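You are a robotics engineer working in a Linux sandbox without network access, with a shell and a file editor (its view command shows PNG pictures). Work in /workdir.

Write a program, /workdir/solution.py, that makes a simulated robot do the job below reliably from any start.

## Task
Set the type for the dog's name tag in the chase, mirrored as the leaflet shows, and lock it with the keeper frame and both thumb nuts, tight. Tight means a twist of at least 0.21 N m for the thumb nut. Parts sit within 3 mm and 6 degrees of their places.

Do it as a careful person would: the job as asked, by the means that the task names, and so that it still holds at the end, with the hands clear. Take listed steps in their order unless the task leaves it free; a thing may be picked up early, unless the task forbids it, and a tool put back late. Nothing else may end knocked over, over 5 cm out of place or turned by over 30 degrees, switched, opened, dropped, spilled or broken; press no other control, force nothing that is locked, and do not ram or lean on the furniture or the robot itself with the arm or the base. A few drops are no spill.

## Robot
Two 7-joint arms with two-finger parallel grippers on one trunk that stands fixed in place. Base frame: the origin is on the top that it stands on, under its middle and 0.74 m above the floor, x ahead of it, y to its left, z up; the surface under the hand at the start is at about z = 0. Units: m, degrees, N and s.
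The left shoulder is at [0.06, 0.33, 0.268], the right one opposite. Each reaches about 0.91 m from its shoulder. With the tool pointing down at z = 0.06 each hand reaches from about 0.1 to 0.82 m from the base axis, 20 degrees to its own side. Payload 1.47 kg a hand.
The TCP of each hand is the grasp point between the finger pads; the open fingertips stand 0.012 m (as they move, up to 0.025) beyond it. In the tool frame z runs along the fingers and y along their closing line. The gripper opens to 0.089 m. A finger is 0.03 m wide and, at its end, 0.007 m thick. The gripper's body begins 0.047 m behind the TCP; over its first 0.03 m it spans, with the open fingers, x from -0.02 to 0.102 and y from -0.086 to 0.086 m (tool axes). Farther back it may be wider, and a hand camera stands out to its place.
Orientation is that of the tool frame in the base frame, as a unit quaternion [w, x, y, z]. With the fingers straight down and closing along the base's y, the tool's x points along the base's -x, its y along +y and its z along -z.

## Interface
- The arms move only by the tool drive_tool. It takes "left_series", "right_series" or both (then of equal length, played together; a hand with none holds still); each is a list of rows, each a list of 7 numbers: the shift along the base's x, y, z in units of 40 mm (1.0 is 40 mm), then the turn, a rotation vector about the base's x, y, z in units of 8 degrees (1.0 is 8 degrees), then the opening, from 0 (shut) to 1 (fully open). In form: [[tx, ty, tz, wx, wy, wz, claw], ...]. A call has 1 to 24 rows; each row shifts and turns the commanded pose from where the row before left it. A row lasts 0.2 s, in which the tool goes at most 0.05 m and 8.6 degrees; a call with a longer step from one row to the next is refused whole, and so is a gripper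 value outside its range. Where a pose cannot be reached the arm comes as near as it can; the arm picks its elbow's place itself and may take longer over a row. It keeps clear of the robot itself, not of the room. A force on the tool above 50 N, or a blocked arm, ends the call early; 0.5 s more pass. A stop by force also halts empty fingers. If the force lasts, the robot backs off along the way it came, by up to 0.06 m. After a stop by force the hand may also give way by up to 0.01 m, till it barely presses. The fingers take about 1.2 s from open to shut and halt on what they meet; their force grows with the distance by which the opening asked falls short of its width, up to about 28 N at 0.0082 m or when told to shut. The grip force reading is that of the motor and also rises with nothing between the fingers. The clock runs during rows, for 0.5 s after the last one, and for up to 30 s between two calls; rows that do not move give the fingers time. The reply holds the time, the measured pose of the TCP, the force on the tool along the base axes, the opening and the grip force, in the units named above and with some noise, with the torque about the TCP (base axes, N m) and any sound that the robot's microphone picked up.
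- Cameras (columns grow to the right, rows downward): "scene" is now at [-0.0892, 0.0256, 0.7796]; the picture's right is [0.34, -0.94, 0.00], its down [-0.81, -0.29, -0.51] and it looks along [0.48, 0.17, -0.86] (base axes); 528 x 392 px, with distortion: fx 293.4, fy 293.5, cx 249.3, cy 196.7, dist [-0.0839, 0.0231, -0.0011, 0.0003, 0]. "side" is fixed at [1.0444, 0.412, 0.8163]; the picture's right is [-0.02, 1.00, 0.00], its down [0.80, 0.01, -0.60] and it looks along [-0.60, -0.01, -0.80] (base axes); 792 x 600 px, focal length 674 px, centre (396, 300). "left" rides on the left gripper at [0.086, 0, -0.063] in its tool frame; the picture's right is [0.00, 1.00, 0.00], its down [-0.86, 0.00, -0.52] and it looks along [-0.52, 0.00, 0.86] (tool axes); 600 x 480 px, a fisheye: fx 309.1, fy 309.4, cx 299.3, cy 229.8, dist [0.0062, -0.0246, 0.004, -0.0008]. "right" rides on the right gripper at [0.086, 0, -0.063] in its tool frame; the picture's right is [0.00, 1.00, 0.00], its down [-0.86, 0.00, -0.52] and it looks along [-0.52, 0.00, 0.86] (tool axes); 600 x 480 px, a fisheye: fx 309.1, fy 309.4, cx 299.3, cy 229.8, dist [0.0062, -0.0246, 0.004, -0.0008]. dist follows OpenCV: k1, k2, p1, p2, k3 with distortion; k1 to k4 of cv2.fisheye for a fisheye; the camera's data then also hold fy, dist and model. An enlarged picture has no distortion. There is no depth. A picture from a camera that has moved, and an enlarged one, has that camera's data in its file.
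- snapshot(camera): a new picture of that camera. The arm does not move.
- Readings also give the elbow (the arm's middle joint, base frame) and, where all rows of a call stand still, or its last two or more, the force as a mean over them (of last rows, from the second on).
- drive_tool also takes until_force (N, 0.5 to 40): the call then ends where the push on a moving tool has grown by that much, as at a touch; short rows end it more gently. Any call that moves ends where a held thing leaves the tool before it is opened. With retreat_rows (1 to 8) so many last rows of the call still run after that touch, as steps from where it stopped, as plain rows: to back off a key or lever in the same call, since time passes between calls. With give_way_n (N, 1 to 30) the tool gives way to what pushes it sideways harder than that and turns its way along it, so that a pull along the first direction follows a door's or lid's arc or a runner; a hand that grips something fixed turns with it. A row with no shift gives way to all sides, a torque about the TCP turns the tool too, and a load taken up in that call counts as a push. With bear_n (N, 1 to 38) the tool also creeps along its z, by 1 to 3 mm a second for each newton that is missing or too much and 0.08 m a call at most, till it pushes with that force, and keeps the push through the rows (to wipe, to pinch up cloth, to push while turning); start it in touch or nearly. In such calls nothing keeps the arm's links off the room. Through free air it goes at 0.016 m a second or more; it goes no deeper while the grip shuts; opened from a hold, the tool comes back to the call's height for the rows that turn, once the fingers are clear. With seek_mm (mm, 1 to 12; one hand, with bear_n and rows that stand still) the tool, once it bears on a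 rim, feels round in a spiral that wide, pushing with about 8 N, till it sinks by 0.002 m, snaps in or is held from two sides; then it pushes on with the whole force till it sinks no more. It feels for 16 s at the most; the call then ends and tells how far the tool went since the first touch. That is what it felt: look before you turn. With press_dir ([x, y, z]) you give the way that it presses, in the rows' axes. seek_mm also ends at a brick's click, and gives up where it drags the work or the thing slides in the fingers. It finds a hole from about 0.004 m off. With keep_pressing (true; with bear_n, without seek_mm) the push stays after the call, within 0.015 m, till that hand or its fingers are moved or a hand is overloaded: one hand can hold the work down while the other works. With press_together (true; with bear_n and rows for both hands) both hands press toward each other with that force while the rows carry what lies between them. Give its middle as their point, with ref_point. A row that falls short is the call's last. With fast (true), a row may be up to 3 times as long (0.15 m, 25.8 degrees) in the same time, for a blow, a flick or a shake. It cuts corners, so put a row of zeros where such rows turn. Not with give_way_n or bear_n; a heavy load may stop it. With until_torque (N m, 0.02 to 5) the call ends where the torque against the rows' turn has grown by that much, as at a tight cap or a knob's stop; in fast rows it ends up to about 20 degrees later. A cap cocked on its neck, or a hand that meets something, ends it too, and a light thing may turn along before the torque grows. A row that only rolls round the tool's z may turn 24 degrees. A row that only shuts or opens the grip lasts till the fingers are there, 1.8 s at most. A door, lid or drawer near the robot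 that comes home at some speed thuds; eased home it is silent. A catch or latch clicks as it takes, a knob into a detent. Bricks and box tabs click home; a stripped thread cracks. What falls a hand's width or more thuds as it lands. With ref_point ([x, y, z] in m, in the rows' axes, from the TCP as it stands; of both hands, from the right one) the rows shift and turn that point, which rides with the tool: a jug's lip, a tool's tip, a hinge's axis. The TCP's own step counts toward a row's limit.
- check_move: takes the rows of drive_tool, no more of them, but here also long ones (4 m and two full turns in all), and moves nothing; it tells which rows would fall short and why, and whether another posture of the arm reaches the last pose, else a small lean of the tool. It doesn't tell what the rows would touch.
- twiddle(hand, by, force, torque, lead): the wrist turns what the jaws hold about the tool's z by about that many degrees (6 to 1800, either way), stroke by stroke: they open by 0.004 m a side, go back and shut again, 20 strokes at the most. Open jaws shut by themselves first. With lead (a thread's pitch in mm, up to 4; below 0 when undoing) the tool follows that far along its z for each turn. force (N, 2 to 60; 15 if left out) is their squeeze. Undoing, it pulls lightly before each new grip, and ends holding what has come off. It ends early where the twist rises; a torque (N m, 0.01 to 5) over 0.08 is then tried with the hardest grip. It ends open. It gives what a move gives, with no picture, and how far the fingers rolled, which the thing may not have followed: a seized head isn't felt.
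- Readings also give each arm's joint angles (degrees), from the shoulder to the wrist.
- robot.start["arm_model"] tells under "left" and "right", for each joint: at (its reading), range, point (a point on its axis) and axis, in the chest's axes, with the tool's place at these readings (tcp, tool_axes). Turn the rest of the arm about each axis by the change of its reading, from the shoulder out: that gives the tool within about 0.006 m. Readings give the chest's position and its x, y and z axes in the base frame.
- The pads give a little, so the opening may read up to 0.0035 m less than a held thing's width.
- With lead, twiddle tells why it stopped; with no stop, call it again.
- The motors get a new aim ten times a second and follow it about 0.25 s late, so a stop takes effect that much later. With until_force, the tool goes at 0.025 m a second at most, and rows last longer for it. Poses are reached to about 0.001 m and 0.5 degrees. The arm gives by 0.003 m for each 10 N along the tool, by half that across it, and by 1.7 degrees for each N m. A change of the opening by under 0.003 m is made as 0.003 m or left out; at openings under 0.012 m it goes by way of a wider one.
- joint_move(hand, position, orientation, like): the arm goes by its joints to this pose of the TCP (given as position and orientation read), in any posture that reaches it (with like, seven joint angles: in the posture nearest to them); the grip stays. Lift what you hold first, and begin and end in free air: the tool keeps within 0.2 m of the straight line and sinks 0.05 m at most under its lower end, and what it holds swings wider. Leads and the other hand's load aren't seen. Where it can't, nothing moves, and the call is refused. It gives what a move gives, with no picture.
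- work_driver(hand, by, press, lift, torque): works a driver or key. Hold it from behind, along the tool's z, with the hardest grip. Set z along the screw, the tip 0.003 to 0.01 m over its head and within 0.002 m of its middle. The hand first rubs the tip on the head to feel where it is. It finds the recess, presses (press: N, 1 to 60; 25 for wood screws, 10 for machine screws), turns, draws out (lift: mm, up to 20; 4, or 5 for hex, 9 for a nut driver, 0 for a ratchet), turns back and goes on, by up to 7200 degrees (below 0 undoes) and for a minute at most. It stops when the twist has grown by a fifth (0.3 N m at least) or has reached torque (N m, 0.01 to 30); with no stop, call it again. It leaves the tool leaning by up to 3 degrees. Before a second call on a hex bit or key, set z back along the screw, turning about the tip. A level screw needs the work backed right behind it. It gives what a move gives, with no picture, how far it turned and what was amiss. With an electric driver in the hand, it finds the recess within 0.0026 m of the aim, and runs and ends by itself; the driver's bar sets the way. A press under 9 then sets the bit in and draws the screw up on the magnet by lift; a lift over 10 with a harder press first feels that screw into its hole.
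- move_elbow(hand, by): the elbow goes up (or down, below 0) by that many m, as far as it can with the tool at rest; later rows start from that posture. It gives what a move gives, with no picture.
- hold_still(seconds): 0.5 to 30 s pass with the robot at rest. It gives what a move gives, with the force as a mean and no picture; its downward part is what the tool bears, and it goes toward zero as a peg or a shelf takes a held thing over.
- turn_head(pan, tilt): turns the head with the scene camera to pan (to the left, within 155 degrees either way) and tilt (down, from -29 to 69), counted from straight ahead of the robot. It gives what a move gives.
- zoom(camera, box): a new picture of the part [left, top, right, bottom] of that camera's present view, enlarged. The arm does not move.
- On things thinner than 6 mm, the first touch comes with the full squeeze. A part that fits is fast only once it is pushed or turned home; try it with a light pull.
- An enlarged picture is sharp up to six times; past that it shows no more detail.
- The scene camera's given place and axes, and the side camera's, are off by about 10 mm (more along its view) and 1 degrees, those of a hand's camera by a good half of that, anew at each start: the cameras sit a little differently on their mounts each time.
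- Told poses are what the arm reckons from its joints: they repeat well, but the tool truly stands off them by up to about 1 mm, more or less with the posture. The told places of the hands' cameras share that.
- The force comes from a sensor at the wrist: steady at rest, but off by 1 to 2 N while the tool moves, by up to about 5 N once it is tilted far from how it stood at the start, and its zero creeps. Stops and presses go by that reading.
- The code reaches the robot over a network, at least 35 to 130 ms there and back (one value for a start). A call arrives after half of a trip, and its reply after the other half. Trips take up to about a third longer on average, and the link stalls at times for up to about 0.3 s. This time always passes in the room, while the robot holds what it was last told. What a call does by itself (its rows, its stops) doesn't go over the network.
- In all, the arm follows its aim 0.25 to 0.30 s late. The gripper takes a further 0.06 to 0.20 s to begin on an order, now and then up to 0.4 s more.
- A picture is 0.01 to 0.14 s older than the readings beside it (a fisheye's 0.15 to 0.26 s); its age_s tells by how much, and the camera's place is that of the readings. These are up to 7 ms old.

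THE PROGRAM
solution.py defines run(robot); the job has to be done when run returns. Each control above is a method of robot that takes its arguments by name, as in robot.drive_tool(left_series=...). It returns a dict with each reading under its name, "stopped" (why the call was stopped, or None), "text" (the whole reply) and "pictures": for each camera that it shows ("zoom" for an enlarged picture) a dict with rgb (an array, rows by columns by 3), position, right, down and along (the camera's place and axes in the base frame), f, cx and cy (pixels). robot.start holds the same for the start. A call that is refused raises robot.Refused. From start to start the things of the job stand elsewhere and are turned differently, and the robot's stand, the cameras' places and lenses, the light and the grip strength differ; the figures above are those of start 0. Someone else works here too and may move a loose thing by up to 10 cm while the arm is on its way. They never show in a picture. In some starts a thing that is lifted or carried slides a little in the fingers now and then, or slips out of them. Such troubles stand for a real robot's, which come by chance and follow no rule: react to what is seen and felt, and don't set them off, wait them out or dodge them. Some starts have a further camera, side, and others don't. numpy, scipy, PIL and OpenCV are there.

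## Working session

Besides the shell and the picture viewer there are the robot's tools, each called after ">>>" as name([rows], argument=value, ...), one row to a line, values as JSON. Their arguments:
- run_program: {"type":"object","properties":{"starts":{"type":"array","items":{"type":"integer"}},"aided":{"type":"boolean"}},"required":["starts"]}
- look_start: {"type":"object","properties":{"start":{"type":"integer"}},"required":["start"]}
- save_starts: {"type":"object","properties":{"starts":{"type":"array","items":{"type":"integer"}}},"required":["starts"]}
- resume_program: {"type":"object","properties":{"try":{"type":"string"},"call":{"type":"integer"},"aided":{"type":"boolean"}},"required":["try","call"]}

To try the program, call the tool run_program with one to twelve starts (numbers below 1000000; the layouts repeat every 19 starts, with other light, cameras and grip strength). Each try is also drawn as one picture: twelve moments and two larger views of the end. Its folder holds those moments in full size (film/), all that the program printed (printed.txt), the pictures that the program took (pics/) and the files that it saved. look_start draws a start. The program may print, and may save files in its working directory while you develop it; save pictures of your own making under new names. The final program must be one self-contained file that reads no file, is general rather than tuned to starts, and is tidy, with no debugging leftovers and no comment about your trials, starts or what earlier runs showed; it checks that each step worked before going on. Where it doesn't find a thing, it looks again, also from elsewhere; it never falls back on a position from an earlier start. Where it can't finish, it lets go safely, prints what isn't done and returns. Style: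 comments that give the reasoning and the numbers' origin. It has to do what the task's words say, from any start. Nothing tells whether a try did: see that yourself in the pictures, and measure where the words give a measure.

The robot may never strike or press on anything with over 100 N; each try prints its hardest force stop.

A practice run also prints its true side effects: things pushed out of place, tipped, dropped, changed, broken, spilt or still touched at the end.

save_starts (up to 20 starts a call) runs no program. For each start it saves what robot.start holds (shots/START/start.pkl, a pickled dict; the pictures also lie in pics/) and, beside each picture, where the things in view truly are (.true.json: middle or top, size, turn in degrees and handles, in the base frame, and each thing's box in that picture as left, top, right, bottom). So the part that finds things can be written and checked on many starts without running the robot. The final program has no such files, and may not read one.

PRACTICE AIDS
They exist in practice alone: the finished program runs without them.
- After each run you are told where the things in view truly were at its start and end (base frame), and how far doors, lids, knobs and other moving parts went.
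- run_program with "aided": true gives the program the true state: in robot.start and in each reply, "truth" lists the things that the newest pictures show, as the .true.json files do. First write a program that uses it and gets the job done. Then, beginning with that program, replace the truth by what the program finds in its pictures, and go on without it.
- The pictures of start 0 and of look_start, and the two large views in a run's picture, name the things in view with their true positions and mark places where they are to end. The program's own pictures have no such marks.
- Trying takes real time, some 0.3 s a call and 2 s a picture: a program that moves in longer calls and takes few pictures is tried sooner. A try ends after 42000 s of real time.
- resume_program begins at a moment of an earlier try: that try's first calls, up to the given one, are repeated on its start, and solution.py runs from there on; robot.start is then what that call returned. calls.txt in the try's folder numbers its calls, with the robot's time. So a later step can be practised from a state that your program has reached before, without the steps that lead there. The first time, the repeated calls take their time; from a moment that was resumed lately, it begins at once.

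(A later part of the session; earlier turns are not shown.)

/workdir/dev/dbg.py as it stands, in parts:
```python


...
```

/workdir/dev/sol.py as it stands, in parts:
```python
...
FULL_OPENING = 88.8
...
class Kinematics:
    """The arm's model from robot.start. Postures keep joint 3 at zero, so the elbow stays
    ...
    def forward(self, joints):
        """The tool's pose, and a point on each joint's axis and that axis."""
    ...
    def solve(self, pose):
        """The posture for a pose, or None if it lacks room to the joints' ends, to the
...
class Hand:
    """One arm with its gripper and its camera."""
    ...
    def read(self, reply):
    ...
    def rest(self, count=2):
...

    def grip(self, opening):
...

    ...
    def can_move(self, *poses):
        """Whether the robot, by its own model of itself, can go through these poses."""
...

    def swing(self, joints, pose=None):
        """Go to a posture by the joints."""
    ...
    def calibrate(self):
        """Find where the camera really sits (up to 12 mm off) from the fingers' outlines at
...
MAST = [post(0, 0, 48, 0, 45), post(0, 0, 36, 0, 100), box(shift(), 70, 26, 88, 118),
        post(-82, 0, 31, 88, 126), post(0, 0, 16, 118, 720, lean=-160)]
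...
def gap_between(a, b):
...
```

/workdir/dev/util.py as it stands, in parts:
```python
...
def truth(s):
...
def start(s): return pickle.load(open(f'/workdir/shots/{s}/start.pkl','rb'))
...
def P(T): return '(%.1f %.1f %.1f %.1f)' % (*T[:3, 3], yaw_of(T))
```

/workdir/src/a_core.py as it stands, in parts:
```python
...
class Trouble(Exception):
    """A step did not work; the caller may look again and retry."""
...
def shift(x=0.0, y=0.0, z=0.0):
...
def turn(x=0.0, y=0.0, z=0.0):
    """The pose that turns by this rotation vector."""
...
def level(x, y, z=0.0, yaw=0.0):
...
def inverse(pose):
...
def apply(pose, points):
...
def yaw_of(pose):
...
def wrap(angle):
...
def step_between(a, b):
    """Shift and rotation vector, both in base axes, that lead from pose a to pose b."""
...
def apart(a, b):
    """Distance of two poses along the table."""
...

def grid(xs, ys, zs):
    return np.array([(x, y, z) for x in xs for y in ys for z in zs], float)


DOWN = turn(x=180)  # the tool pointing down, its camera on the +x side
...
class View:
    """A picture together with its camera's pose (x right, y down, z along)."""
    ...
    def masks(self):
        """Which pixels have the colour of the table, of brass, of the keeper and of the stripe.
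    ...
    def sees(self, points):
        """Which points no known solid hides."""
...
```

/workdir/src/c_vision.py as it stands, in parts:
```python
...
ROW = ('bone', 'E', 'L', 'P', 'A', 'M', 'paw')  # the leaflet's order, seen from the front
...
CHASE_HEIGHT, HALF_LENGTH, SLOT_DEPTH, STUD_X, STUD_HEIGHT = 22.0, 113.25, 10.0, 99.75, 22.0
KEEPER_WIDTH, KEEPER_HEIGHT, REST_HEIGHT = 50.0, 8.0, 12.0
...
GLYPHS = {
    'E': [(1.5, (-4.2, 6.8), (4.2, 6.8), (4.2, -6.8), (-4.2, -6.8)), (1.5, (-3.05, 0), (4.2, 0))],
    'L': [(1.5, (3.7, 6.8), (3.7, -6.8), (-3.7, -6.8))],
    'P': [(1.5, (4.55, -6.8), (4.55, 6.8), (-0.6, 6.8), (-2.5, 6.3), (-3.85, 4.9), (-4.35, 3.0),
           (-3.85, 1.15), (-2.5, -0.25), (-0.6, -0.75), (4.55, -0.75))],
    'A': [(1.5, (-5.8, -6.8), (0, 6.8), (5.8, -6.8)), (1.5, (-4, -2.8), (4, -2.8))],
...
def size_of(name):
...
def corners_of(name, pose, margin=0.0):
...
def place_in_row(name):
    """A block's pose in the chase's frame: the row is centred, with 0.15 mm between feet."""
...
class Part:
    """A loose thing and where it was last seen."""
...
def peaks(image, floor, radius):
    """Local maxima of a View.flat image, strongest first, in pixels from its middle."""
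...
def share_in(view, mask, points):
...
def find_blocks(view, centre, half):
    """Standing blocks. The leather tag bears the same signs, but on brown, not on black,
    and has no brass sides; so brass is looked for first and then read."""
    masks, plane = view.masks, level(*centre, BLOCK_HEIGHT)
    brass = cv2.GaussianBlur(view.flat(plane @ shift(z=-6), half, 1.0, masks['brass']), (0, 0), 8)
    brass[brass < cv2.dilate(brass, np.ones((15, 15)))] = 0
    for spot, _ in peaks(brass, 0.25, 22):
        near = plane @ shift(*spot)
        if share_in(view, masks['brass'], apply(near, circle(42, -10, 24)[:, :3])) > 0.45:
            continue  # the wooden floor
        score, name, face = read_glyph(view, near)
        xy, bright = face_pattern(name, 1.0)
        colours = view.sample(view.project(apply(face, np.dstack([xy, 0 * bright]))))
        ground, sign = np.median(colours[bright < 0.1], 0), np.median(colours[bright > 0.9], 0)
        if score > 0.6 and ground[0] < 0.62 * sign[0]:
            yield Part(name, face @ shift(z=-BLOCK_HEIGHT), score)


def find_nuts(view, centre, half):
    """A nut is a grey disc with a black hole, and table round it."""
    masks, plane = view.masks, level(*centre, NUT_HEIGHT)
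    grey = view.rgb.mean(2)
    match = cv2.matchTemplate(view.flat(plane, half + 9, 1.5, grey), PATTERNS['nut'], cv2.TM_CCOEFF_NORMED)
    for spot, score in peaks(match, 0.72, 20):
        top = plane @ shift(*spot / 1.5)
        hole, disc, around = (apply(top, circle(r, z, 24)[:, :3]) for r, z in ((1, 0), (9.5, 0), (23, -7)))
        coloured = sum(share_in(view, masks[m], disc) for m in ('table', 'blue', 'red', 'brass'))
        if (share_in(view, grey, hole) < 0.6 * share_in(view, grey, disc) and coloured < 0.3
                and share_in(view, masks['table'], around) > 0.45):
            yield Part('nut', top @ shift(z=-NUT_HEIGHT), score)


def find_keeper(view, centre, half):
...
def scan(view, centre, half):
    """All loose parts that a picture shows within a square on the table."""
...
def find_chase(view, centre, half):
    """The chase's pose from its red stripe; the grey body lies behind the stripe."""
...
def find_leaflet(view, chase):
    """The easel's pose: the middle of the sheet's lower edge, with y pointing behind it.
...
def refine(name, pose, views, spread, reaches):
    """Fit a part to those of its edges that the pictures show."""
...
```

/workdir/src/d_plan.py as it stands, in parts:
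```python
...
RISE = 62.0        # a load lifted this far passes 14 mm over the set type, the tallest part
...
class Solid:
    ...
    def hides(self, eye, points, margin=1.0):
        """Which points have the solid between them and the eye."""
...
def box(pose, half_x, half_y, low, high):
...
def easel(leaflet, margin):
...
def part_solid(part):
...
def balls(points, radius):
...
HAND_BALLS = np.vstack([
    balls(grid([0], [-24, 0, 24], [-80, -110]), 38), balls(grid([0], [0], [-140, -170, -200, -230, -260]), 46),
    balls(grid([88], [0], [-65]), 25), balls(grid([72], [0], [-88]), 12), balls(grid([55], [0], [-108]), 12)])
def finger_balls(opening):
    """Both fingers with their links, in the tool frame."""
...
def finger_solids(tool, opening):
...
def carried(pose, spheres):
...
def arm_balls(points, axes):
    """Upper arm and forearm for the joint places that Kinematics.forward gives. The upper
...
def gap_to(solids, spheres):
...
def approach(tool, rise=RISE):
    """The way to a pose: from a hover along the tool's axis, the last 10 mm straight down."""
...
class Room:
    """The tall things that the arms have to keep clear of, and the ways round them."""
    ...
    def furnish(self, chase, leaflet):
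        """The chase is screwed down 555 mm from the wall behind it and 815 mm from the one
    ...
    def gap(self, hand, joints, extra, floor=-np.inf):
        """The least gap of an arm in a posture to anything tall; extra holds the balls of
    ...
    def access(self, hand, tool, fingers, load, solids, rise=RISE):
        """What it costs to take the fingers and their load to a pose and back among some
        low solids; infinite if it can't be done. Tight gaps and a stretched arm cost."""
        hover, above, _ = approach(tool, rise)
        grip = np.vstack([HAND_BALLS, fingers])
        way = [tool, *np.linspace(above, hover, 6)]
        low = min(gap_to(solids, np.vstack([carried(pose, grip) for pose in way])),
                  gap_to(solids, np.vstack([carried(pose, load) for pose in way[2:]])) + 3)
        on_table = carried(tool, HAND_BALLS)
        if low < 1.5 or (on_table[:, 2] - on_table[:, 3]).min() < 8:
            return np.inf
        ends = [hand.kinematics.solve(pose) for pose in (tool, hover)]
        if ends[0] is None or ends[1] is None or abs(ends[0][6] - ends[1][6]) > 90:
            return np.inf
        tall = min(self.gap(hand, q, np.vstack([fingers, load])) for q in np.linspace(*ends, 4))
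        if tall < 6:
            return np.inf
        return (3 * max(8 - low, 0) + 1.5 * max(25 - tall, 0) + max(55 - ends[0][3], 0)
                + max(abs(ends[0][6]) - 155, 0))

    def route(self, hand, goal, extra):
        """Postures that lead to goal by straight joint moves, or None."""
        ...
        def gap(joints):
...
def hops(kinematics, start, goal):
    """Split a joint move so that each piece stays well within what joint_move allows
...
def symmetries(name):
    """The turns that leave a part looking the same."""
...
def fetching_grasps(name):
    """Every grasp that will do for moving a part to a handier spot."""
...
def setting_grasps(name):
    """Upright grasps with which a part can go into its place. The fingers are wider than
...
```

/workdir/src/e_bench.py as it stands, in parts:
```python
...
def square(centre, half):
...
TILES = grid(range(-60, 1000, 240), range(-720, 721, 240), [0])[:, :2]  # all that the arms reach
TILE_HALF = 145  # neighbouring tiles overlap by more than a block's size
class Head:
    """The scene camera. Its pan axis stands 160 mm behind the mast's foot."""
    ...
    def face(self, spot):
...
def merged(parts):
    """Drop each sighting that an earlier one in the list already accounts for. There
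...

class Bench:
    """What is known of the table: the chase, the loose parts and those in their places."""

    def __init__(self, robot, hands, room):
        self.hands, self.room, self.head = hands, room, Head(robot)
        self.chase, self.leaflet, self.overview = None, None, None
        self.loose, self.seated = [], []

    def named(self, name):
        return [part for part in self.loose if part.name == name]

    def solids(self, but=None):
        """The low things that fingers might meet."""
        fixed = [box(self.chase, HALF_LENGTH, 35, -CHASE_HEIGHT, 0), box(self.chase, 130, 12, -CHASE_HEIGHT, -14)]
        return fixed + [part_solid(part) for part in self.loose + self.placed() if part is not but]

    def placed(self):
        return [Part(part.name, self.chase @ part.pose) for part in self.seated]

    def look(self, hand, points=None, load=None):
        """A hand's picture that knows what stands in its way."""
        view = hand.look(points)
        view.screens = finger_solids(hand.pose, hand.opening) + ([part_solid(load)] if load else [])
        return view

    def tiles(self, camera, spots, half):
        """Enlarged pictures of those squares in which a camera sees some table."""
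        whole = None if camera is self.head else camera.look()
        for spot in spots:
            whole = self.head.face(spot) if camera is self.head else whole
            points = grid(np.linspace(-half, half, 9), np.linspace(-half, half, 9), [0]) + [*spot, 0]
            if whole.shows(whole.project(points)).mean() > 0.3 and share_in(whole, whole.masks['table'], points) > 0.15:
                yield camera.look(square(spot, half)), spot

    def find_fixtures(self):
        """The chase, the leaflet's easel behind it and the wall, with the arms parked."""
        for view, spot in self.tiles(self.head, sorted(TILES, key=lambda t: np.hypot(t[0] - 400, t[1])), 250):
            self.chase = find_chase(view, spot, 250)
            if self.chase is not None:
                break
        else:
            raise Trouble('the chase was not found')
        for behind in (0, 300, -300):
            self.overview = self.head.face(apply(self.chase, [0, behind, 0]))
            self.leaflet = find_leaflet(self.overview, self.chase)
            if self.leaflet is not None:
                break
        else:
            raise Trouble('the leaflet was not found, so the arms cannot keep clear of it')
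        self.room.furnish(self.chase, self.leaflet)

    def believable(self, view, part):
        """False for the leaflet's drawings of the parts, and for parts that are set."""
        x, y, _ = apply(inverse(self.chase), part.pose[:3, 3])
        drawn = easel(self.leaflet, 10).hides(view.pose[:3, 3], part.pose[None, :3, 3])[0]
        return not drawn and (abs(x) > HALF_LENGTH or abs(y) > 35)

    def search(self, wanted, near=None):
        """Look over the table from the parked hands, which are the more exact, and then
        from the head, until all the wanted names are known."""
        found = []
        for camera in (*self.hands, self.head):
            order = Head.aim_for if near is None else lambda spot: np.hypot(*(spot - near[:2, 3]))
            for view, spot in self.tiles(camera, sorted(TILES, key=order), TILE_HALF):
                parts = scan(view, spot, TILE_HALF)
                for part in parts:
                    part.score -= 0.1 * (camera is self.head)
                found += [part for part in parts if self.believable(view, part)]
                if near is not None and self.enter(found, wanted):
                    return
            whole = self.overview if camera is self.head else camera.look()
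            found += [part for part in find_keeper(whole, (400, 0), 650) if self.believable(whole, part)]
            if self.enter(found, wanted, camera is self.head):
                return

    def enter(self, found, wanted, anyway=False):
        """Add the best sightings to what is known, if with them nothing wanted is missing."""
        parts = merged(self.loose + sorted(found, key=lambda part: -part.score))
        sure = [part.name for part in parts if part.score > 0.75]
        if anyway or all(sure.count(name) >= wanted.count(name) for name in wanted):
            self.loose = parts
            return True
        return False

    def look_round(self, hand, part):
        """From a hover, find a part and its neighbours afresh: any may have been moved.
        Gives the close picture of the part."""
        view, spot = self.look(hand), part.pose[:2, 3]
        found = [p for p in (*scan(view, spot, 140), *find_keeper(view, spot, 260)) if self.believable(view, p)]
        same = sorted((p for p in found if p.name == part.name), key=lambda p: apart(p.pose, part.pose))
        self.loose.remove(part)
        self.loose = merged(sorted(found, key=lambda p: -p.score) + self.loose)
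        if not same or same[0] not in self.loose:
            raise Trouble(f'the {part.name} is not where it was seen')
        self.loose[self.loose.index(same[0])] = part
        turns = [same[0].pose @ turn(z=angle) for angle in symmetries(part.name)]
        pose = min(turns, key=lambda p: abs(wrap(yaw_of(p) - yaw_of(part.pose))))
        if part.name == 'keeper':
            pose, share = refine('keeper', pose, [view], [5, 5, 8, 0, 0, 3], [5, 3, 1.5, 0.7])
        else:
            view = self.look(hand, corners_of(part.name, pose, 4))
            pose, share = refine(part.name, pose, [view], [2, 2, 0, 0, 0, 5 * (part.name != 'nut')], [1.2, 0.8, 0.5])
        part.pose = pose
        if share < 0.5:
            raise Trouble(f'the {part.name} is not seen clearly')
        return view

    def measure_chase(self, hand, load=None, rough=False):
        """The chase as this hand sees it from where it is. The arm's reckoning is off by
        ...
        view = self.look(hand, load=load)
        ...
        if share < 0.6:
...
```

```bash
cd /workdir && python3 - <<'EOF'
p='src/c_vision.py'; s=open(p).read()
s=s.replace("if score > 0.6 and ground[0] < 0.62 * sign[0]:","if score > 0.78 and (ground[0] + 8) / (ground[1] + 8) < 1.25 * (sign[0] + 8) / (sign[1] + 8):")
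s=s.replace("peaks(match, 0.72, 20)","peaks(match, 0.8, 20)")
open(p,'w').write(s)

p='src/d_plan.py'; s=open(p).read()
s=s.replace('''        low = min(gap_to(solids, np.vstack([carried(pose, grip) for pose in way])),
                  gap_to(solids, np.vstack([carried(pose, load) for pose in way[2:]])) + 3)
        on_table = carried(tool, HAND_BALLS)
        if low < 1.5 or''','''        low = gap_to(solids, np.vstack([carried(pose, grip) for pose in way]))
        if tool[2, 2] > -0.99:  # a leaning hand takes its load sideways too
            low = min(low, gap_to(solids, np.vstack([carried(pose, load) for pose in way[1:]])))
        on_table = carried(tool, HAND_BALLS)
        if low < 1.2 or''')
open(p,'w').write(s)

p='src/e_bench.py'; s=open(p).read()
s=s[:s.index("class Bench:")]+'''class Bench:
    """What is known of the table: the chase, the loose parts and those in their places."""

    def __init__(self, robot, hands, room):
        self.hands, self.room, self.head = hands, room, Head(robot)
        self.chase, self.leaflet, self.head_error = None, None, np.eye(4)
        self.loose, self.seated, self.overviews = [], [], []

    def named(self, name):
        return [part for part in self.loose if part.name == name]

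    def placed(self):
        return [Part(part.name, self.chase @ part.pose) for part in self.seated]

    def solids(self, but=None):
        """The low things that fingers might meet: the chase, its screw tabs and the parts."""
        fixed = [box(self.chase, HALF_LENGTH, 35, -CHASE_HEIGHT, 0), box(self.chase, 130, 12, -CHASE_HEIGHT, -14)]
        return fixed + [part_solid(part) for part in self.loose + self.placed() if part is not but]

    def is_bare(self, name, pose):
        """Whether a part put there would have plain table all round it."""
        x, y, _ = size_of(name)
        points = apply(pose, grid(np.linspace(-x / 2 - 25, x / 2 + 25, int(x / 10) + 6), np.linspace(-y / 2 - 25, y / 2 + 25, 9), [0]))
        return (gap_to(self.solids(), balls(points + [0, 0, 3], 0)) > 0
                and any(share_in(view, view.masks['table'], points) > 0.98 for view in self.overviews))

    def look(self, hand, points=None, load=None):
        """A hand's picture that knows what stands in its way."""
        view = hand.look(points)
        view.screens = finger_solids(hand.pose, hand.opening) + ([part_solid(load)] if load else [])
        return view

    def tiles(self, camera, spots, half):
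        """Enlarged pictures of those squares in which a camera sees some table."""
        if camera is not self.head:
            whole = camera.look()
            self.overviews.append(whole)
        for spot in spots:
            whole = self.head.face(spot) if camera is self.head else whole
            points = grid(np.linspace(-half, half, 9), np.linspace(-half, half, 9), [0]) + [*spot, 0]
            if share_in(whole, whole.masks['table'], points) > 0.15:
                yield camera.look(square(spot, half)), spot

    def find_fixtures(self):
        """The chase and the leaflet's easel behind it, by the head."""
        spots = sorted(TILES, key=lambda spot: np.hypot(spot[0] - 400, spot[1]))
        found = (find_chase(view, spot, 250) for view, spot in self.tiles(self.head, spots, 250))
        self.chase = next((pose for pose in found if pose is not None), None)
        if self.chase is None:
            raise Trouble('the chase was not found')
        found = (find_leaflet(self.head.face(apply(self.chase, [0, y, 0])), self.chase) for y in (200, 0, 500, -300))
        self.leaflet = next((pose for pose in found if pose is not None), None)
        if self.leaflet is None:
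            raise Trouble('the leaflet was not found, so the arms cannot keep clear of it')
        self.room.furnish(self.chase, self.leaflet)

    def fix_chase(self, hand):
        """Find the chase from a hand above it. The head is off by up to 40 mm, and by much
        the same all over the table, so this also corrects what the head sees."""
        rough, found = self.chase, find_chase(hand.look(), self.chase[:2, 3], 200)
        if found is None:
            raise Trouble('the hand does not see the chase')
        self.chase = found
        self.chase = self.measure_chase(hand, reaches=(6, 4, 2, 1, 0.6))
        self.head_error = shift(*(rough - self.chase)[:2, 3])
        self.leaflet = inverse(self.head_error) @ self.leaflet
        self.room.furnish(self.chase, self.leaflet)

    def believable(self, view, part):
        """False for the leaflet's drawings, the screws in the arms' feet and all on the chase."""
        x, y, _ = apply(inverse(self.chase), part.pose[:3, 3])
        spot = part.pose[None, :3, 3]
        return not (abs(x) < 130 and abs(y) < 35 or gap_to(self.room.bases, balls(spot, 6)) < 0
                    or easel(self.leaflet, 0).hides(view.pose[:3, 3], spot)[0])

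    def sightings(self, camera, near):
        """Yields what a camera finds, tile by tile, beginning near a pose if one is given."""
        order = Head.aim_for if near is None else lambda spot: np.hypot(*(spot - near[:2, 3]))
        for view, spot in self.tiles(camera, sorted(TILES, key=order), TILE_HALF):
            whole = self.head.whole if camera is self.head else self.overviews[-1]
            parts = scan(view, spot, TILE_HALF) + list(find_keeper(whole, spot, 260))
            if camera is self.head:
                parts = [Part(p.name, inverse(self.head_error) @ p.pose, p.score - 0.05) for p in parts]
            yield [part for part in parts if self.believable(view, part)]

    def look_round(self, hand, part):
        """From a hover, find a part and its neighbours afresh: any may have been moved.
        Gives the close picture of the part."""
        view, spot = self.look(hand), part.pose[:2, 3]
        found = [p for p in (*scan(view, spot, 140), *find_keeper(view, spot, 260)) if self.believable(view, p)]
        found = merged(sorted(found, key=lambda p: -p.score))
        same = sorted((p for p in found if p.name == part.name), key=lambda p: apart(p.pose, part.pose))
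        self.loose.remove(part)
        self.loose = merged(found + self.loose)
        if not same:
            raise Trouble(f'the {part.name} is not where it was seen')
        self.loose[self.loose.index(same[0])] = part
        turns = [same[0].pose @ turn(z=angle) for angle in symmetries(part.name)]
        pose = min(turns, key=lambda p: abs(wrap(yaw_of(p) - yaw_of(part.pose))))
        if part.name == 'keeper':
            pose[2, 3] = part.pose[2, 3]
            pose, share = refine('keeper', pose, [view], [8, 5, 2, 0, 0, 3], [7, 4, 1.5, 0.7])
        else:
            view = self.look(hand, corners_of(part.name, pose, 4))
            pose, share = refine(part.name, pose, [view], [2, 2, 0, 0, 0, 5 * (part.name != 'nut')], [1.2, 0.8, 0.5])
        part.pose = pose
        if share < 0.5:
            raise Trouble(f'the {part.name} is not seen clearly')
        return view

    def measure_chase(self, hand, load=None, reaches=(2.5, 1.2, 0.6)):
        """The chase as this hand sees it from where it is. The arm's reckoning is off by
        up to 1 mm, differently in each posture, so this is done anew for each part."""
        view = self.look(hand, load=load)
        view.screens += [part_solid(part) for part in self.loose + self.placed()]
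        pose = level(*self.chase[:3, 3], yaw_of(self.chase))
        pose, share = refine('chase', pose, [view], [5, 5, 2, 0.5, 0.5, 2], reaches)
        if share < 0.6:
            raise Trouble('the chase is not seen clearly')
        return pose
'''
open(p,'w').write(s)
EOF
cat > src/f_task.py <<'EOF'


# ---------------------------------------------------------------- the job

class Move:
    """One carry: which hand takes a part how, in which of its equal-looking poses, and
    where to. final tells the part's place from a spot on the way."""

    def __init__(self, cost, hand, grasp, source, goal, final):
        self.cost, self.hand, self.grasp = cost, hand, grasp
        self.source, self.goal, self.final = source, goal, final


def pick_rise(name):
    return 130 if name == 'keeper' else RISE  # the long keeper has to fit into the picture


class Planner:
    """Chooses hand and grasp. A part that no upright grasp takes straight to its place
    (too far, too near the mast, hemmed in) is first moved to a free spot."""

    def __init__(self, bench):
        self.bench, self.room, self.hands = bench, bench.room, bench.hands
        self.barred = []  # tool poses that the robot turned down

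    def cheapest(self, hand, grasp, poses, solids, rise=RISE):
        best = np.inf, None
        for pose in poses:
            tool = pose @ grasp.tool
            if any(who is hand and is_near(tool, bad, 8, 8) for who, bad in self.barred):
                continue
            cost = self.room.access(hand, tool, grasp.fingers, grasp.load, solids, rise)
            # A grasp that the hand is lined up for already is kept.
            cost += 8 * (not is_near(hand.pose, tool, 160, 12))
            best = min(best, (cost, pose), key=lambda option: option[0])
        return best

    def takes(self, name, pose, grasps, solids):
        """(cost, hand, grasp, pose) of each way to pick a part up, cheapest first."""
        poses, options = [pose @ turn(z=angle) for angle in symmetries(name)], []
        for hand, grasp in product(self.hands, grasps):
            cost, source = self.cheapest(hand, grasp, poses, solids, pick_rise(name))
            if cost < np.inf:
                options.append((cost + grasp.cost, hand, grasp, source))
        return sorted(options, key=lambda option: option[0])

    def direct(self, name, pose, place, solids):
        goals = [self.bench.chase @ place @ turn(z=angle) for angle in symmetries(name)]
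        moves = []
        for cost, hand, grasp, source in self.takes(name, pose, setting_grasps(name), solids):
            more, goal = self.cheapest(hand, grasp, goals, solids)
            if more < np.inf:
                moves.append(Move(cost + more, hand, grasp, source, goal, True))
        return min(moves, key=lambda move: move.cost, default=None)

    def free_spot(self, name, hand, grasp, place, solids):
        """A pose on bare table that this grasp can reach and a setting grasp can leave."""
        chase = self.bench.chase
        spots = sorted(apply(chase, grid(range(-330, 331, 55), range(-220, 221, 55), [0])),
                       key=lambda spot: np.linalg.norm(spot - chase[:3, 3]))
        best = np.inf, None
        for x, y, _ in spots:
            for yaw in range(0, 360, 30):
                pose = level(x, y, 0, yaw_of(chase) + yaw)
                cost = self.cheapest(hand, grasp, [pose], solids)[0] if self.bench.is_bare(name, pose) else np.inf
                onward = self.direct(name, pose, place, solids) if cost < min(best[0], 40) else None
                if onward and cost + onward.cost < best[0]:
                    best = cost + onward.cost, pose
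            if best[0] < 70:
                break
        return best[1]

    def plan(self, part, place):
        solids = self.bench.solids(but=part)
        move = self.direct(part.name, part.pose, place, solids)
        if move and move.cost < 90:
            return move
        for cost, hand, grasp, source in self.takes(part.name, part.pose, fetching_grasps(part.name), solids)[:8]:
            if move and cost > move.cost - 50:
                break
            goal = self.free_spot(part.name, hand, grasp, place, solids)
            if goal is not None:
                return Move(cost, hand, grasp, source, goal, False)
        if move is None:
            raise Trouble(f'no hand can take the {part.name} where it is')
        return move


class Job:
    def __init__(self, robot):
        self.robot = robot
        self.hands = [Hand(robot, side) for side in ('left', 'right')]
        self.room = Room(self.hands)
        self.bench = Bench(robot, self.hands, self.room)
        self.planner = Planner(self.bench)

    # ------------------------------------------------------------ getting about

    def swing_to(self, hand, goal, load=np.zeros((0, 4))):
        """To a posture, round all that is tall; the other arm is parked first."""
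        for other in self.hands:
            if other is not hand and not self.is_parked(other):
                self.swing_to_alone(other, self.room.parked[other], np.zeros((0, 4)))
        self.swing_to_alone(hand, goal, load)

    def swing_to_alone(self, hand, goal, load):
        path = self.room.route(hand, goal, np.vstack([finger_balls(hand.opening), load]))
        if path is None:
            raise Trouble('there is no free way')
        for via in path:
            for hop in hops(hand.kinematics, hand.joints, via):
                hand.swing(hop)
                if hand.stopped:
                    raise Trouble(hand.stopped)

    def is_parked(self, hand):
        return np.abs(hand.joints - self.room.parked[hand]).max() < 8

    def travel(self, hand, pose, load=np.zeros((0, 4))):
        if not is_near(hand.pose, pose, 40, 20):
            goal = hand.kinematics.solve(pose)
            if goal is None:
                raise Trouble('a pose is out of reach')
            self.swing_to(hand, goal, load)
        if not hand.move(pose):
            raise Trouble(hand.stopped)

    def get_ready(self):
        """Park the arms, calibrate their cameras and find the chase."""
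        for hand in self.hands:
            # Straight up first: the hands may start beside the easel, which is 265 high.
            if hand.pose[2, 3] < 340:
                hand.move(shift(z=340 - hand.pose[2, 3]) @ hand.pose)
        for hand in self.hands:
            hand.swing(self.room.parked[hand])
            hand.rest()
        for hand in self.hands:
            if hand.calibrate() < 0.8 and hand.calibrate() < 0.6:
                raise Trouble('a hand camera does not show the fingers')
            hand.grip(FULL_OPENING)
        self.bench.find_fixtures()
        fingers, options = finger_balls(FULL_OPENING), []
        for hand, heading in product(self.hands, (90, -90, 45, -45, 135, -135, 0, 180)):
            tool = self.bench.chase @ turn(z=heading) @ shift(-20, 0, 130) @ DOWN
            options.append((self.room.access(hand, tool, fingers, fingers, []) + heading % 90, hand, tool))
        _, hand, tool = min(options, key=lambda option: option[0])
        self.travel(hand, tool)
        self.bench.fix_chase(hand)

    def cameras(self):
        """Yields one camera after another, each from a place of its own: the parked hands
        look back at the robot's feet; with joint 6 raised they look out over the table."""
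        for change in ((0, 0), (0, -35), None, (25, -20), (-15, -20), (45, 0)):
            if change is None:
                self.swing_to(self.hands[-1], self.room.parked[self.hands[-1]])
                yield self.bench.head
                continue
            for hand in self.hands:
                goal = self.room.parked[hand] + [change[0], 0, 0, 0, 0, change[1], 0]
                if self.room.gap(hand, goal, finger_balls(FULL_OPENING)) > 12:
                    self.swing_to(hand, goal)
                    hand.grip(FULL_OPENING)
                    yield hand

    def search(self, wanted, near=None):
        """Look over the table until all the wanted names are known."""
        bench, found = self.bench, []

        def complete():
            parts = merged(known + sorted(found, key=lambda part: -part.score))
            bench.loose = parts
            sure = [part.name for part in parts if part.score > 0.86]
            return all(sure.count(name) >= wanted.count(name) for name in wanted)

        known = bench.loose
        for camera in self.cameras():
            for parts in bench.sightings(camera, near):
                found += parts
                if near is not None and complete():
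                    return
            if complete():
                return

    # ------------------------------------------------------------ taking and carrying

    def line_up(self, part, place):
        """Hover over a part in the grasp that suits where it really is."""
        view, looked_with = None, None
        for _ in range(6):
            move = self.planner.plan(part, place)
            hand, way = move.hand, approach(move.source @ move.grasp.tool, pick_rise(part.name))
            if hand is looked_with and is_near(hand.pose, way[0], 25, 15):
                if hand.can_move(*way):
                    return move, view
                self.planner.barred.append((hand, way[-1]))
                continue
            if abs(hand.opening_asked - move.grasp.opening) > 2:
                hand.grip(move.grasp.opening)
            try:
                self.travel(hand, way[0])
            except self.robot.Refused:
                self.planner.barred.append((hand, way[-1]))
                continue
            view, looked_with = self.bench.look_round(hand, part), hand
        raise Trouble(f'no grasp of the {part.name} holds up to a closer look')

    def close_look(self, hand, name, pose):
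        return self.bench.look(hand, None if name == 'keeper' else corners_of(name, pose, 4))

    def pick(self, part, move, first_view):
        """Take a part from its hover. Gives its pose in the tool frame."""
        hand, grasp, name = move.hand, move.grasp, part.name
        hand.grip(grasp.opening)
        hover, above, tool = approach(move.source @ grasp.tool, pick_rise(name))
        hand.move(hover)
        if not hand.move(above, tool, until_force=5):
            raise Trouble(f'the fingers met something on their way to the {name}')
        # Two views from different heights tell how high the part is by the arm's reckoning.
        spin = 2 * (name != 'nut')
        views = [first_view, self.close_look(hand, name, move.source)]
        pose, share = refine(name, move.source, views, [2, 2, 2, 0, 0, spin], [1.4, 0.8, 0.5])
        say('  at grasp', P(move.source), P(pose), round(share, 2))
        if share < 0.55:
            raise Trouble(f'the {name} is not between the fingers')
        hand.move(pose @ grasp.tool, speed=20)
        hand.grip(0)
        pose, share = refine(name, pose, [self.close_look(hand, name, pose)], [1, 1, 0, 0, 0, spin], [1.2, 0.8, 0.5])
        held = inverse(hand.pose) @ pose
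        say('  gripped', hand.opening, P(inverse(inverse(grasp.tool)) @ held), round(share, 2), hand.force)
        if abs(hand.opening - grasp.width + 1.5) > 3.5 or share < 0.5:
            raise Trouble(f'the {name} was not gripped squarely')
        self.bench.loose.remove(part)
        hover, above, _ = approach(hand.pose, pick_rise(name))
        if not hand.move(above, hover, speed=80):
            raise Trouble(hand.stopped)
        return held

    def check_hold(self, hand, name, held):
        """Whether the part still sits in the fingers as it was gripped."""
        pose = hand.pose @ held
        seen, share = refine(name, pose, [self.close_look(hand, name, pose)], [1, 1, 0, 0, 0, name != 'nut'], [1.2, 0.8, 0.5])
        say('  hold', hand.opening, P(inverse(pose) @ seen), round(share, 2), hand.force)
        if share < 0.5 or not is_near(seen, pose, 0.6, 1.5):
            raise Trouble(f'the {name} slid in the fingers')

    def put_down(self, move, name, held):
        hand = move.hand
        hover, above, tool = approach(move.goal @ inverse(held))
        self.travel(hand, hover, move.grasp.load)
        self.check_hold(hand, name, held)
        hand.move(above, until_force=5)
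        hand.move(shift(z=-4) @ tool, speed=10, until_force=3)
        say('  down', hand.stopped, P(hand.pose @ held))
        hand.grip(move.grasp.opening)
        self.bench.loose.append(Part(name, move.goal))
        hand.move(above, hover)

    # ------------------------------------------------------------ setting

    def set_part(self, move, name, place, held):
        hand, bench = move.hand, self.bench
        place = inverse(bench.chase) @ move.goal
        chase = bench.chase

        def tool(dx=0.0, dz=0.0, dy=0.0):
            return chase @ shift(dx, dy, dz) @ place @ inverse(held)

        def measure():
            self.check_hold(hand, name, held)
            pose = bench.measure_chase(hand, Part(name, hand.pose @ held))
            say('  chase', P(pose), step_between(chase, pose))
            return pose

        if name in GLYPHS:
            self.travel(hand, tool(3, RISE), move.grasp.load)
            chase = measure()
            hand.move(tool(3, RISE))
            hand.move(tool(3, SLOT_DEPTH + 4), until_force=4)
            chase = measure()
            hand.move(tool(0.4, SLOT_DEPTH + 4), speed=20)
            hand.move(tool(0.4, -2), speed=10, until_force=6)
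            say('  in', hand.stopped, P(inverse(place) @ inverse(chase) @ hand.pose @ held), hand.force)
            hand.move(tool(0, 0.3), speed=10)
            say('  slid', hand.force)
            hand.grip(move.grasp.opening)
            hand.move(tool(0, RISE))
            pose = chase @ place
            seen, share = refine(name, pose, [self.close_look(hand, name, pose)], [2, 2, 0, 0, 0, 3], [1.4, 0.8, 0.5])
            say('  set', P(inverse(pose) @ seen), round(share, 2))
        elif name == 'keeper':
            self.travel(hand, tool(0, RISE, 45), move.grasp.load)
            chase = measure()
            hand.move(tool(0, 32, 45))
            chase = measure()
            hand.move(tool(0, 32), speed=40)
            hand.move(tool(0, -2), speed=10, until_force=6)
            say('  in', hand.stopped, P(inverse(place) @ inverse(chase) @ hand.pose @ held), hand.force, hand.torque)
            hand.grip(move.grasp.opening)
            hand.move(tool(0, RISE + 30))
        else:
            self.travel(hand, tool(0, RISE), move.grasp.load)
            chase = measure()
            hand.move(tool(0, 20))
            chase = measure()
            hand.move(tool(0, 20))
            hand.move(tool(0, 0), speed=6, until_force=4)
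            say('  in', hand.stopped, P(inverse(place) @ inverse(chase) @ hand.pose @ held), hand.force, hand.torque)
            for _ in range(5):
                reply = hand.read(self.robot.twiddle(hand=hand.side, by=1800, lead=1.0, torque=0.3))
                say(reply['text'][-500:], P(inverse(chase) @ hand.pose @ held))
                if reply['stopped']:
                    break
            hand.aim = hand.pose
            hand.opening_asked = move.grasp.opening
            hand.move(shift(z=RISE) @ hand.pose)
        bench.seated.append(Part(name, place))

    def install(self, name, place):
        for _ in range(3):
            if not self.bench.named(name):
                self.search([name])
            part = min(self.bench.named(name), key=lambda p: apart(p.pose, self.bench.chase @ place))
            move, view = self.line_up(part, place)
            say(name, move.hand.side, move.grasp.key, round(move.cost), move.final)
            held = self.pick(part, move, view)
            if move.final:
                return self.set_part(move, name, place, held)
            self.put_down(move, name, held)


STEPS = [*((name, place_in_row(name)) for name in ROW), ('keeper', shift()),
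         ('nut', shift(-STUD_X, 0, KEEPER_HEIGHT)), ('nut', shift(STUD_X, 0, KEEPER_HEIGHT))]
EOF
python3 - <<'EOF'
p='/workdir/src/a_core.py'; s=open(p).read()
s=s.replace('''def grid(xs''','''def is_near(a, b, distance, angle):
    move, spin = step_between(a, b)
    return np.linalg.norm(move) < distance and np.linalg.norm(spin) < angle


def grid(xs''')
open(p,'w').write(s)
EOF
cat >> dev/dbg.py <<'EOF'
def say(*a): print(*a)
EOF
cat > dev/plan_all.py <<'EOF'
from util import *
import time
CH={}
for s in (1,5,16,17): CH[s]=(250,-203,-45)
for s in (6,8,11,12,13,15,18,10): CH[s]=(320,-203,-45)
for s in (0,2,3,7,9): CH[s]=(362,250,-135)
CH[4]=(517,-68,0); CH[14]=(617,-68,0)
class FH:
    def __init__(s,st,side): s.side=side; s.kinematics=Kinematics(st,side); s.joints=np.array(st[side+'_joint angles'])
for s in map(int,sys.argv[1:]):
    st=start(s); H=[FH(st,x) for x in('left','right')]; room=Room(H); b=Bench(None,H,room); tr=truth(s)
    tb=[T for n,T in tr if n=='T']
    c=CH[s%19]
    if tb and c[2]==-45: c=(250 if tb[0][0,3]<130 else 320,-203,-45)
    b.chase=level(c[0],c[1],22,c[2]); b.leaflet=[T for n,T in tr if n=='leaflet'][0]@shift(y=-96); room.furnish(b.chase,b.leaflet)
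    b.loose=[Part(n,T) for n,T in tr if n in GLYPHS or n in('nut','keeper')]
    b.overviews=[View(st['pictures'][k]) for k in('scene','side')]
    out=f'== {s} start gaps'
    for h in H:
        T=h.kinematics.forward(h.joints)[0]; q=h.joints
        if T[2,3]<340 and abs(q[2])<15:
            q1=h.kinematics.solve(shift(z=340-T[2,3])@T); q=q if q1 is None else q1
        def g(q):
            t,p,a=h.kinematics.forward(q); B=np.vstack([arm_balls(p,a),carried(t,np.vstack([HAND_BALLS,finger_balls(88)]))]); return gap_to([easel(b.leaflet,0)],B),gap_to(room.furniture[1:],B)
        out+=' %s'%np.min([g(x) for x in np.linspace(q,room.parked[h],15)],0).round()
        h.joints=room.parked[h]; h.pose=h.kinematics.forward(h.joints)[0]
    pl=Planner(b); t=time.time()
    for name,place in STEPS:
        for k in range(3):
            part=min(b.named(name),key=lambda p:apart(p.pose,b.chase@place))
            try: m=pl.plan(part,place)
            except Trouble as e: out+=f'\n  FAIL {name} {P(part.pose)}'; b.loose.remove(part); break
            h=m.hand; rs=''
            for o in H:
                if o is not h and o.joints is not room.parked[o]:
                    r=room.route(o,room.parked[o],finger_balls(40)); rs+='p'+('X' if r is None else str(len(r))); o.joints=room.parked[o]
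            for T,load in((approach(m.source@m.grasp.tool,pick_rise(name))[0],m.grasp.fingers),(approach(m.goal@m.grasp.tool)[0],np.vstack([m.grasp.fingers,m.grasp.load]))):
                q=h.kinematics.solve(T); r=room.route(h,q,load); rs+='X' if r is None else str(len(r)); h.joints=q
            out+=f' | {name} {h.side[0]} {m.cost:.0f} r{rs}'+('' if m.final else f' {m.grasp.key}->')
            b.loose.remove(part)
            if m.final: b.seated.append(Part(name,place)); break
            b.loose.append(Part(name,m.goal))
    print(out,f'{time.time()-t:.0f}s',flush=True)
EOF
dev/build.sh; cd dev; (python3 plan_all.py 0 1 2 3 4 5 6 7 8 9 > /tmp/a.txt 2>&1 & python3 plan_all.py 10 11 12 13 14 15 16 17 18 33 > /tmp/b.txt 2>&1; wait); cat /tmp/a.txt /tmp/b.txt
```

```text
== 0 start gaps [347. 444.] [132. 144.] | bone l 42 r11 | E l 38 r11 | L l 38 r11 | P l 38 r11 | A l 37 r11 | M l 16 r11 (180, 15, 0)-> | M r 37 rp121 | paw l 37 rp111 | keeper l 51 r12 | nut l 28 r11 | nut r 16 rp112 (0, -15, 0)-> | nut r 28 r11 14s
== 1 start gaps [83. 97.] [359. 420.] | bone l 16 r12 (0, -15, 0)-> | bone l 29 r11 | E l 42 r22 (180, 0, 7)-> | E l 38 r11 | L l 16 r12 (180, -15, 0)-> | L l 38 r11 | P l 66 r22 | A l 37 r11 | M l 50 r22 (270, 45, -7)-> | M l 37 r11 | paw r 42 rp111
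  FAIL keeper (527.0 -348.0 12.0 -37.0) | nut l 16 rp111 | nut l 16 r11 91s
== 2 start gaps [354. 461.] [173. 144.] | bone l 29 r11 | E l 16 r11 (90, -15, 0)-> | E r 38 rp121 | L l 44 rp111 (270, -15, 0)-> | L l 38 r11 | P l 53 r11 | A l 37 r11 | M l 37 r11 | paw l 37 r11 | keeper l 54 r11 | nut l 28 r11 | nut r 23 rp112 (0, -15, 7)-> | nut r 28 r11 16s
== 3 start gaps [388. 463.] [118. 141.] | bone l 29 r11 | E l 38 r11 | L l 38 r11 | P l 38 r11 | A l 37 r11 | M l 37 r11 | paw l 49 r11 | keeper l 34 r11 | nut l 45 r11 | nut l 45 r11 (0, -15, 7)-> | nut r 28 rp121 11s
== 4 start gaps [117.   3.] [416. 232.] | bone l 29 r11 | E l 38 r11 | L l 38 r11 | P l 38 r11 | A r 46 rp111 | M l 37 rp111 | paw l 37 r11 | keeper l 53 r11 (0, 15, -75)-> | keeper r 34 rp111 | nut l 28 rp111 | nut r 28 rp111 4s
== 5 start gaps [63. 94.] [372. 410.] | bone l 16 r12 (270, 15, 0)-> | bone l 29 r11 | E l 30 r12 (90, -15, 7)-> | E l 38 r11 | L l 44 r11 | P r 38 rp122 | A l 54 rp111 | M r 38 rp111 | paw r 31 r22 (0, -15, 7)-> | paw l 37 rp111
  FAIL keeper (524.0 -397.0 12.0 -37.0) | nut l 16 r11 | nut r 16 rp111 57s
== 6 start gaps [ 74. 131.] [243. 424.] | bone r 53 r11 | E r 38 r11 | L l 48 rp111 | P l 8 r22 (0, 0, 0)-> | P l 38 r11 | A l 37 r11 | M l 37 r11 | paw l 37 r11 | keeper r 34 rp111 | nut l 28 rp111 | nut r 28 rp111 4s
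== 7 start gaps [415. 465.] [191. 149.] | bone l 29 r11 | E l 38 r11 | L l 38 r11 | P l 38 r11 | A l 37 r11 | M l 43 r11 | paw l 37 r11 | keeper l 36 r11 | nut l 50 r11 | nut l 28 r11 2s
== 8 start gaps [137. 131.] [389. 461.] | bone l 29 r11 | E l 45 r11 | L l 38 r11 | P r 38 rp111 | A r 51 r11 | M r 37 r11 | paw r 60 r11
  FAIL keeper (663.0 -277.0 12.0 -49.0) | nut l 16 rp111 | nut r 16 rp111 3s
== 9 start gaps [401. 466.] [114. 143.] | bone l 29 r11 | E l 38 r11 | L r 38 rp111 | P l 16 rp111 (90, 15, 0)-> | P l 38 r11 | A l 37 r11 | M l 37 r11 | paw l 37 r11 | keeper l 36 r11 | nut l 28 r11 | nut r 28 rp111 4s
== 10 start gaps [ 80. 131.] [284. 466.] | bone r 33 r11 (180, -15, 7)-> | bone l 29 rp111 | E r 38 rp111 | L r 62 r11 | P r 38 r11 | A l 37 rp111 | M r 44 rp111 | paw r 37 r11 | keeper r 34 r11 | nut l 28 rp111 | nut l 28 r11 7s
== 11 start gaps [ 81. 131.] [410. 469.] | bone l 29 r11 | E l 39 r11 | L l 18 r11 (180, -15, 7)-> | L l 38 r11 | P l 39 r11 | A r 48 rp122 | M l 37 rp111
  FAIL paw (230.0 81.0 0.0 -102.0) | keeper r 34 rp111 | nut l 28 rp111 | nut r 28 rp111 9s
== 12 start gaps [131. 131.] [343. 440.] | bone l 29 r11 | E l 16 r11 (180, -15, 0)-> | E l 41 r21 | L l 38 r11 | P l 38 r11 | A l 37 r11 | M l 44 r11 | paw r 37 rp111 | keeper r 34 r11 | nut l 28 rp111 | nut r 28 rp111 6s
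== 13 start gaps [135. 131.] [341. 461.] | bone l 29 r11 | E l 10 r11 (0, 0, -7)-> | E l 38 r11 | L l 38 r11 | P l 42 r11 | A r 37 rp111 | M r 37 r11 | paw l 37 rp111 | keeper r 34 rp111 | nut l 28 rp111 | nut r 28 rp111 6s
== 14 start gaps [106.   7.] [452.  98.] | bone r 32 r11 (90, 0, 0)-> | bone r 29 r11 | E l 38 rp111 | L l 21 r11 (90, 0, -7)-> | L r 38 rp111 | P l 38 rp111 | A r 37 rp111 | M r 37 r11 | paw r 37 r11 | keeper l 30 rp111 (0, 35, 0)-> | keeper r 34 rp111 | nut l 28 rp111 | nut r 34 rp111 (0, 45, -7)-> | nut r 34 r11 16s
== 15 start gaps [136. 131.] [284. 446.] | bone r 29 r11 | E r 62 r11 | L l 38 rp111 | P l 38 r11 | A l 53 r11 | M l 37 r11 | paw l 16 r12 (0, 15, 0)-> | paw l 37 r11 | keeper r 34 rp111 | nut l 28 rp111 | nut r 28 rp121 8s
== 16 start gaps [ 83. 100.] [320. 420.] | bone r 18 r12 (180, -15, 7)-> | bone l 29 rp111 | E l 63 r22 | L l 38 r11 | P l 20 r22 (90, 0, 0)-> | P l 38 r11 | A l 37 r11 | M l 37 r11 | paw l 37 r11
  FAIL keeper (561.0 -331.0 12.0 -53.0) | nut l 16 r11 | nut l 16 r11 108s
== 17 start gaps [88. 98.] [399. 420.]
  FAIL bone (150.0 25.0 0.0 -91.0)
  FAIL E (148.0 144.0 0.0 74.0) | L l 34 r11 | P l 38 r11 | A l 45 r11 | M r 37 rp111
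  FAIL paw (222.0 -175.0 0.0 34.0) | keeper r 34 r11
  FAIL nut (280.0 -280.0 0.0 62.0) | nut r 28 r11 205s
== 18 start gaps [111. 131.] [365. 469.] | bone l 29 r11 | E l 38 r11 | L r 38 rp111 | P r 30 r11 (180, -15, 7)-> | P l 38 rp111 | A r 37 rp111 | M r 37 r11 | paw r 51 r11 | keeper r 34 r11 | nut r 28 r11 | nut r 28 r11 4s
== 33 start gaps [164.  -4.] [431. 100.] | bone r 32 r11 (90, 0, 0)-> | bone r 29 r11 | E l 38 rp111 | L l 21 r11 (90, 0, -7)-> | L r 38 rp111 | P l 38 rp111 | A r 37 rp111 | M r 37 r11 | paw r 37 r11 | keeper l 30 rp111 (0, 35, 0)-> | keeper r 34 rp111 | nut l 28 rp111 | nut r 34 rp111 (0, 45, -7)-> | nut r 34 r11 13s
```

```bash
cd /workdir/dev && python3 - <<'EOF'
s=open('plan_all.py').read()
s=s.replace("for s in (1,5,16,17)","for s in (1,5,16)").replace("(6,8,11,12,13,15,18,10)","(6,8,11,12,13,15,18,10,17)")
a=s.index("for s in map(int"); b=s.index("    out=f'== {s}")
setup="def setup(s):\n"+s[a:b].split('\n',1)[1]+"    for h in H: h.start=h.joints; h.joints=room.parked[h]; h.pose=h.kinematics.forward(h.joints)[0]\n    return H,room,b\n"
open('setup_.py','w').write(s[:a]+setup)
open('plan_all.py','w').write("from setup_ import *\nfor s in map(int,sys.argv[1:]):\n    H,room,b=setup(s)\n"+s[b:].replace("T=h.kinematics.forward(h.joints)[0]; q=h.joints","T=h.kinematics.forward(h.start)[0]; q=h.start"))
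EOF
cat > t.py <<'EOF'
from setup_ import *
def why(room,h,tool,g,solids,rise=RISE):
    hover,above,_=approach(tool,rise); ends=[h.kinematics.solve(p) for p in(tool,hover)]
    low=gap_to(solids,np.vstack([carried(p,np.vstack([HAND_BALLS,g.fingers])) for p in [tool,above,hover]]))
    if ends[0] is None or ends[1] is None: return f'noik low {low:.0f}'
    o=f'low {low:.0f} q{ends[0].round()}'
    for q in ends:
        t,p,a=h.kinematics.forward(q); grip=carried(t,np.vstack([HAND_BALLS,g.fingers,g.load])); arm=arm_balls(p,a); w=np.vstack([grip,arm])
        o+=' base %.0f self %.0f mast %.0f easel %.0f wall %.0f other %.0f;'%(gap_to(room.bases,grip),gap_between(grip,arm[:6]),gap_to(MAST,w),gap_to(room.furniture[:1],w),gap_to(room.furniture[1:],w),gap_between(w,room.other_arm[h]))
    return o
for s,name in((1,'keeper'),(8,'keeper'),(11,'paw')):
    H,room,b=setup(s); p=b.named(name)[0]; print(s,name)
    for h in H:
        for g in setting_grasps(name):
            for a in symmetries(name):
                print('  pick',h.side,g.key,a,why(room,h,p.pose@turn(z=a)@g.tool,g,b.solids(p),pick_rise(name)))
                if s==1: print('  put ',h.side,g.key,a,why(room,h,b.chase@turn(z=a)@g.tool,g,b.solids(p)))
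EOF
python3 t.py
```

```text
1 keeper
  pick left (0, 0.0, 0.0) 0 noik low 123
  put  left (0, 0.0, 0.0) 0 low 2 q[ 70.  32.   0. 105.  -0.  43.  25.] base 85 self 311 mast 100 easel 140 wall 212 other 79; base 101 self 317 mast 100 easel 161 wall 212 other 92;
  pick left (0, 0.0, 0.0) 180 noik low 69
  put  left (0, 0.0, 0.0) 180 low 2 q[  70.   32.    0.  105.   -0.   43. -155.] base 85 self 311 mast 93 easel 140 wall 212 other 79; base 101 self 317 mast 93 easel 161 wall 212 other 92;
  pick right (0, 0.0, 0.0) 0 low 123 q[ -2.  18.   0. 129.   0.  33.  35.] base 296 self 299 mast 170 easel 71 wall 372 other 423; base 296 self 318 mast 170 easel 125 wall 372 other 423;
  put  right (0, 0.0, 0.0) 0 noik low 2
  pick right (0, 0.0, 0.0) 180 low 69 q[  -2.   18.    0.  129.    0.   33. -145.] base 296 self 299 mast 170 easel 71 wall 372 other 423; base 296 self 317 mast 170 easel 125 wall 372 other 423;
  put  right (0, 0.0, 0.0) 180 noik low 2
8 keeper
  pick left (0, 0.0, 0.0) 0 noik low 78
  pick left (0, 0.0, 0.0) 180 noik low 78
  pick right (0, 0.0, 0.0) 0 low 78 q[ 5. 39.  0. 94. -0. 47. 54.] base 460 self 314 mast 170 easel 3 wall 275 other 423; base 460 self 324 mast 170 easel 38 wall 275 other 421;
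  pick right (0, 0.0, 0.0) 180 low 78 q[   5.   39.    0.   94.   -0.   47. -126.] base 460 self 314 mast 170 easel 3 wall 275 other 423; base 460 self 324 mast 170 easel 38 wall 275 other 421;
11 paw
  pick left (0, 0, 6.100000000000001) 0 low 10 q[ 56.  -7.   0. 162.   0.  24. -46.] base 185 self 205 mast 87 easel 3 wall 161 other 272; base 184 self 204 mast 87 easel 24 wall 130 other 247;
  pick left (180, 0, -6.100000000000001) 0 low 10 q[ 56.  -7.   0. 162.   0.  24. 134.] base 160 self 205 mast 87 easel 3 wall 161 other 286; base 160 self 194 mast 87 easel 23 wall 130 other 293;
  pick right (0, 0, 6.100000000000001) 0 low 10 q[ 67.  14.   0. 135.   0.  31. 169.] base 185 self 290 mast 87 easel 3 wall 362 other 163; base 185 self 289 mast 87 easel 24 wall 362 other 167;
  pick right (180, 0, -6.100000000000001) 0 low 10 q[ 67.  14.   0. 135.   0.  31. -11.] base 160 self 290 mast 87 easel 3 wall 314 other 163; base 160 self 300 mast 87 easel 22 wall 314 other 167;
```

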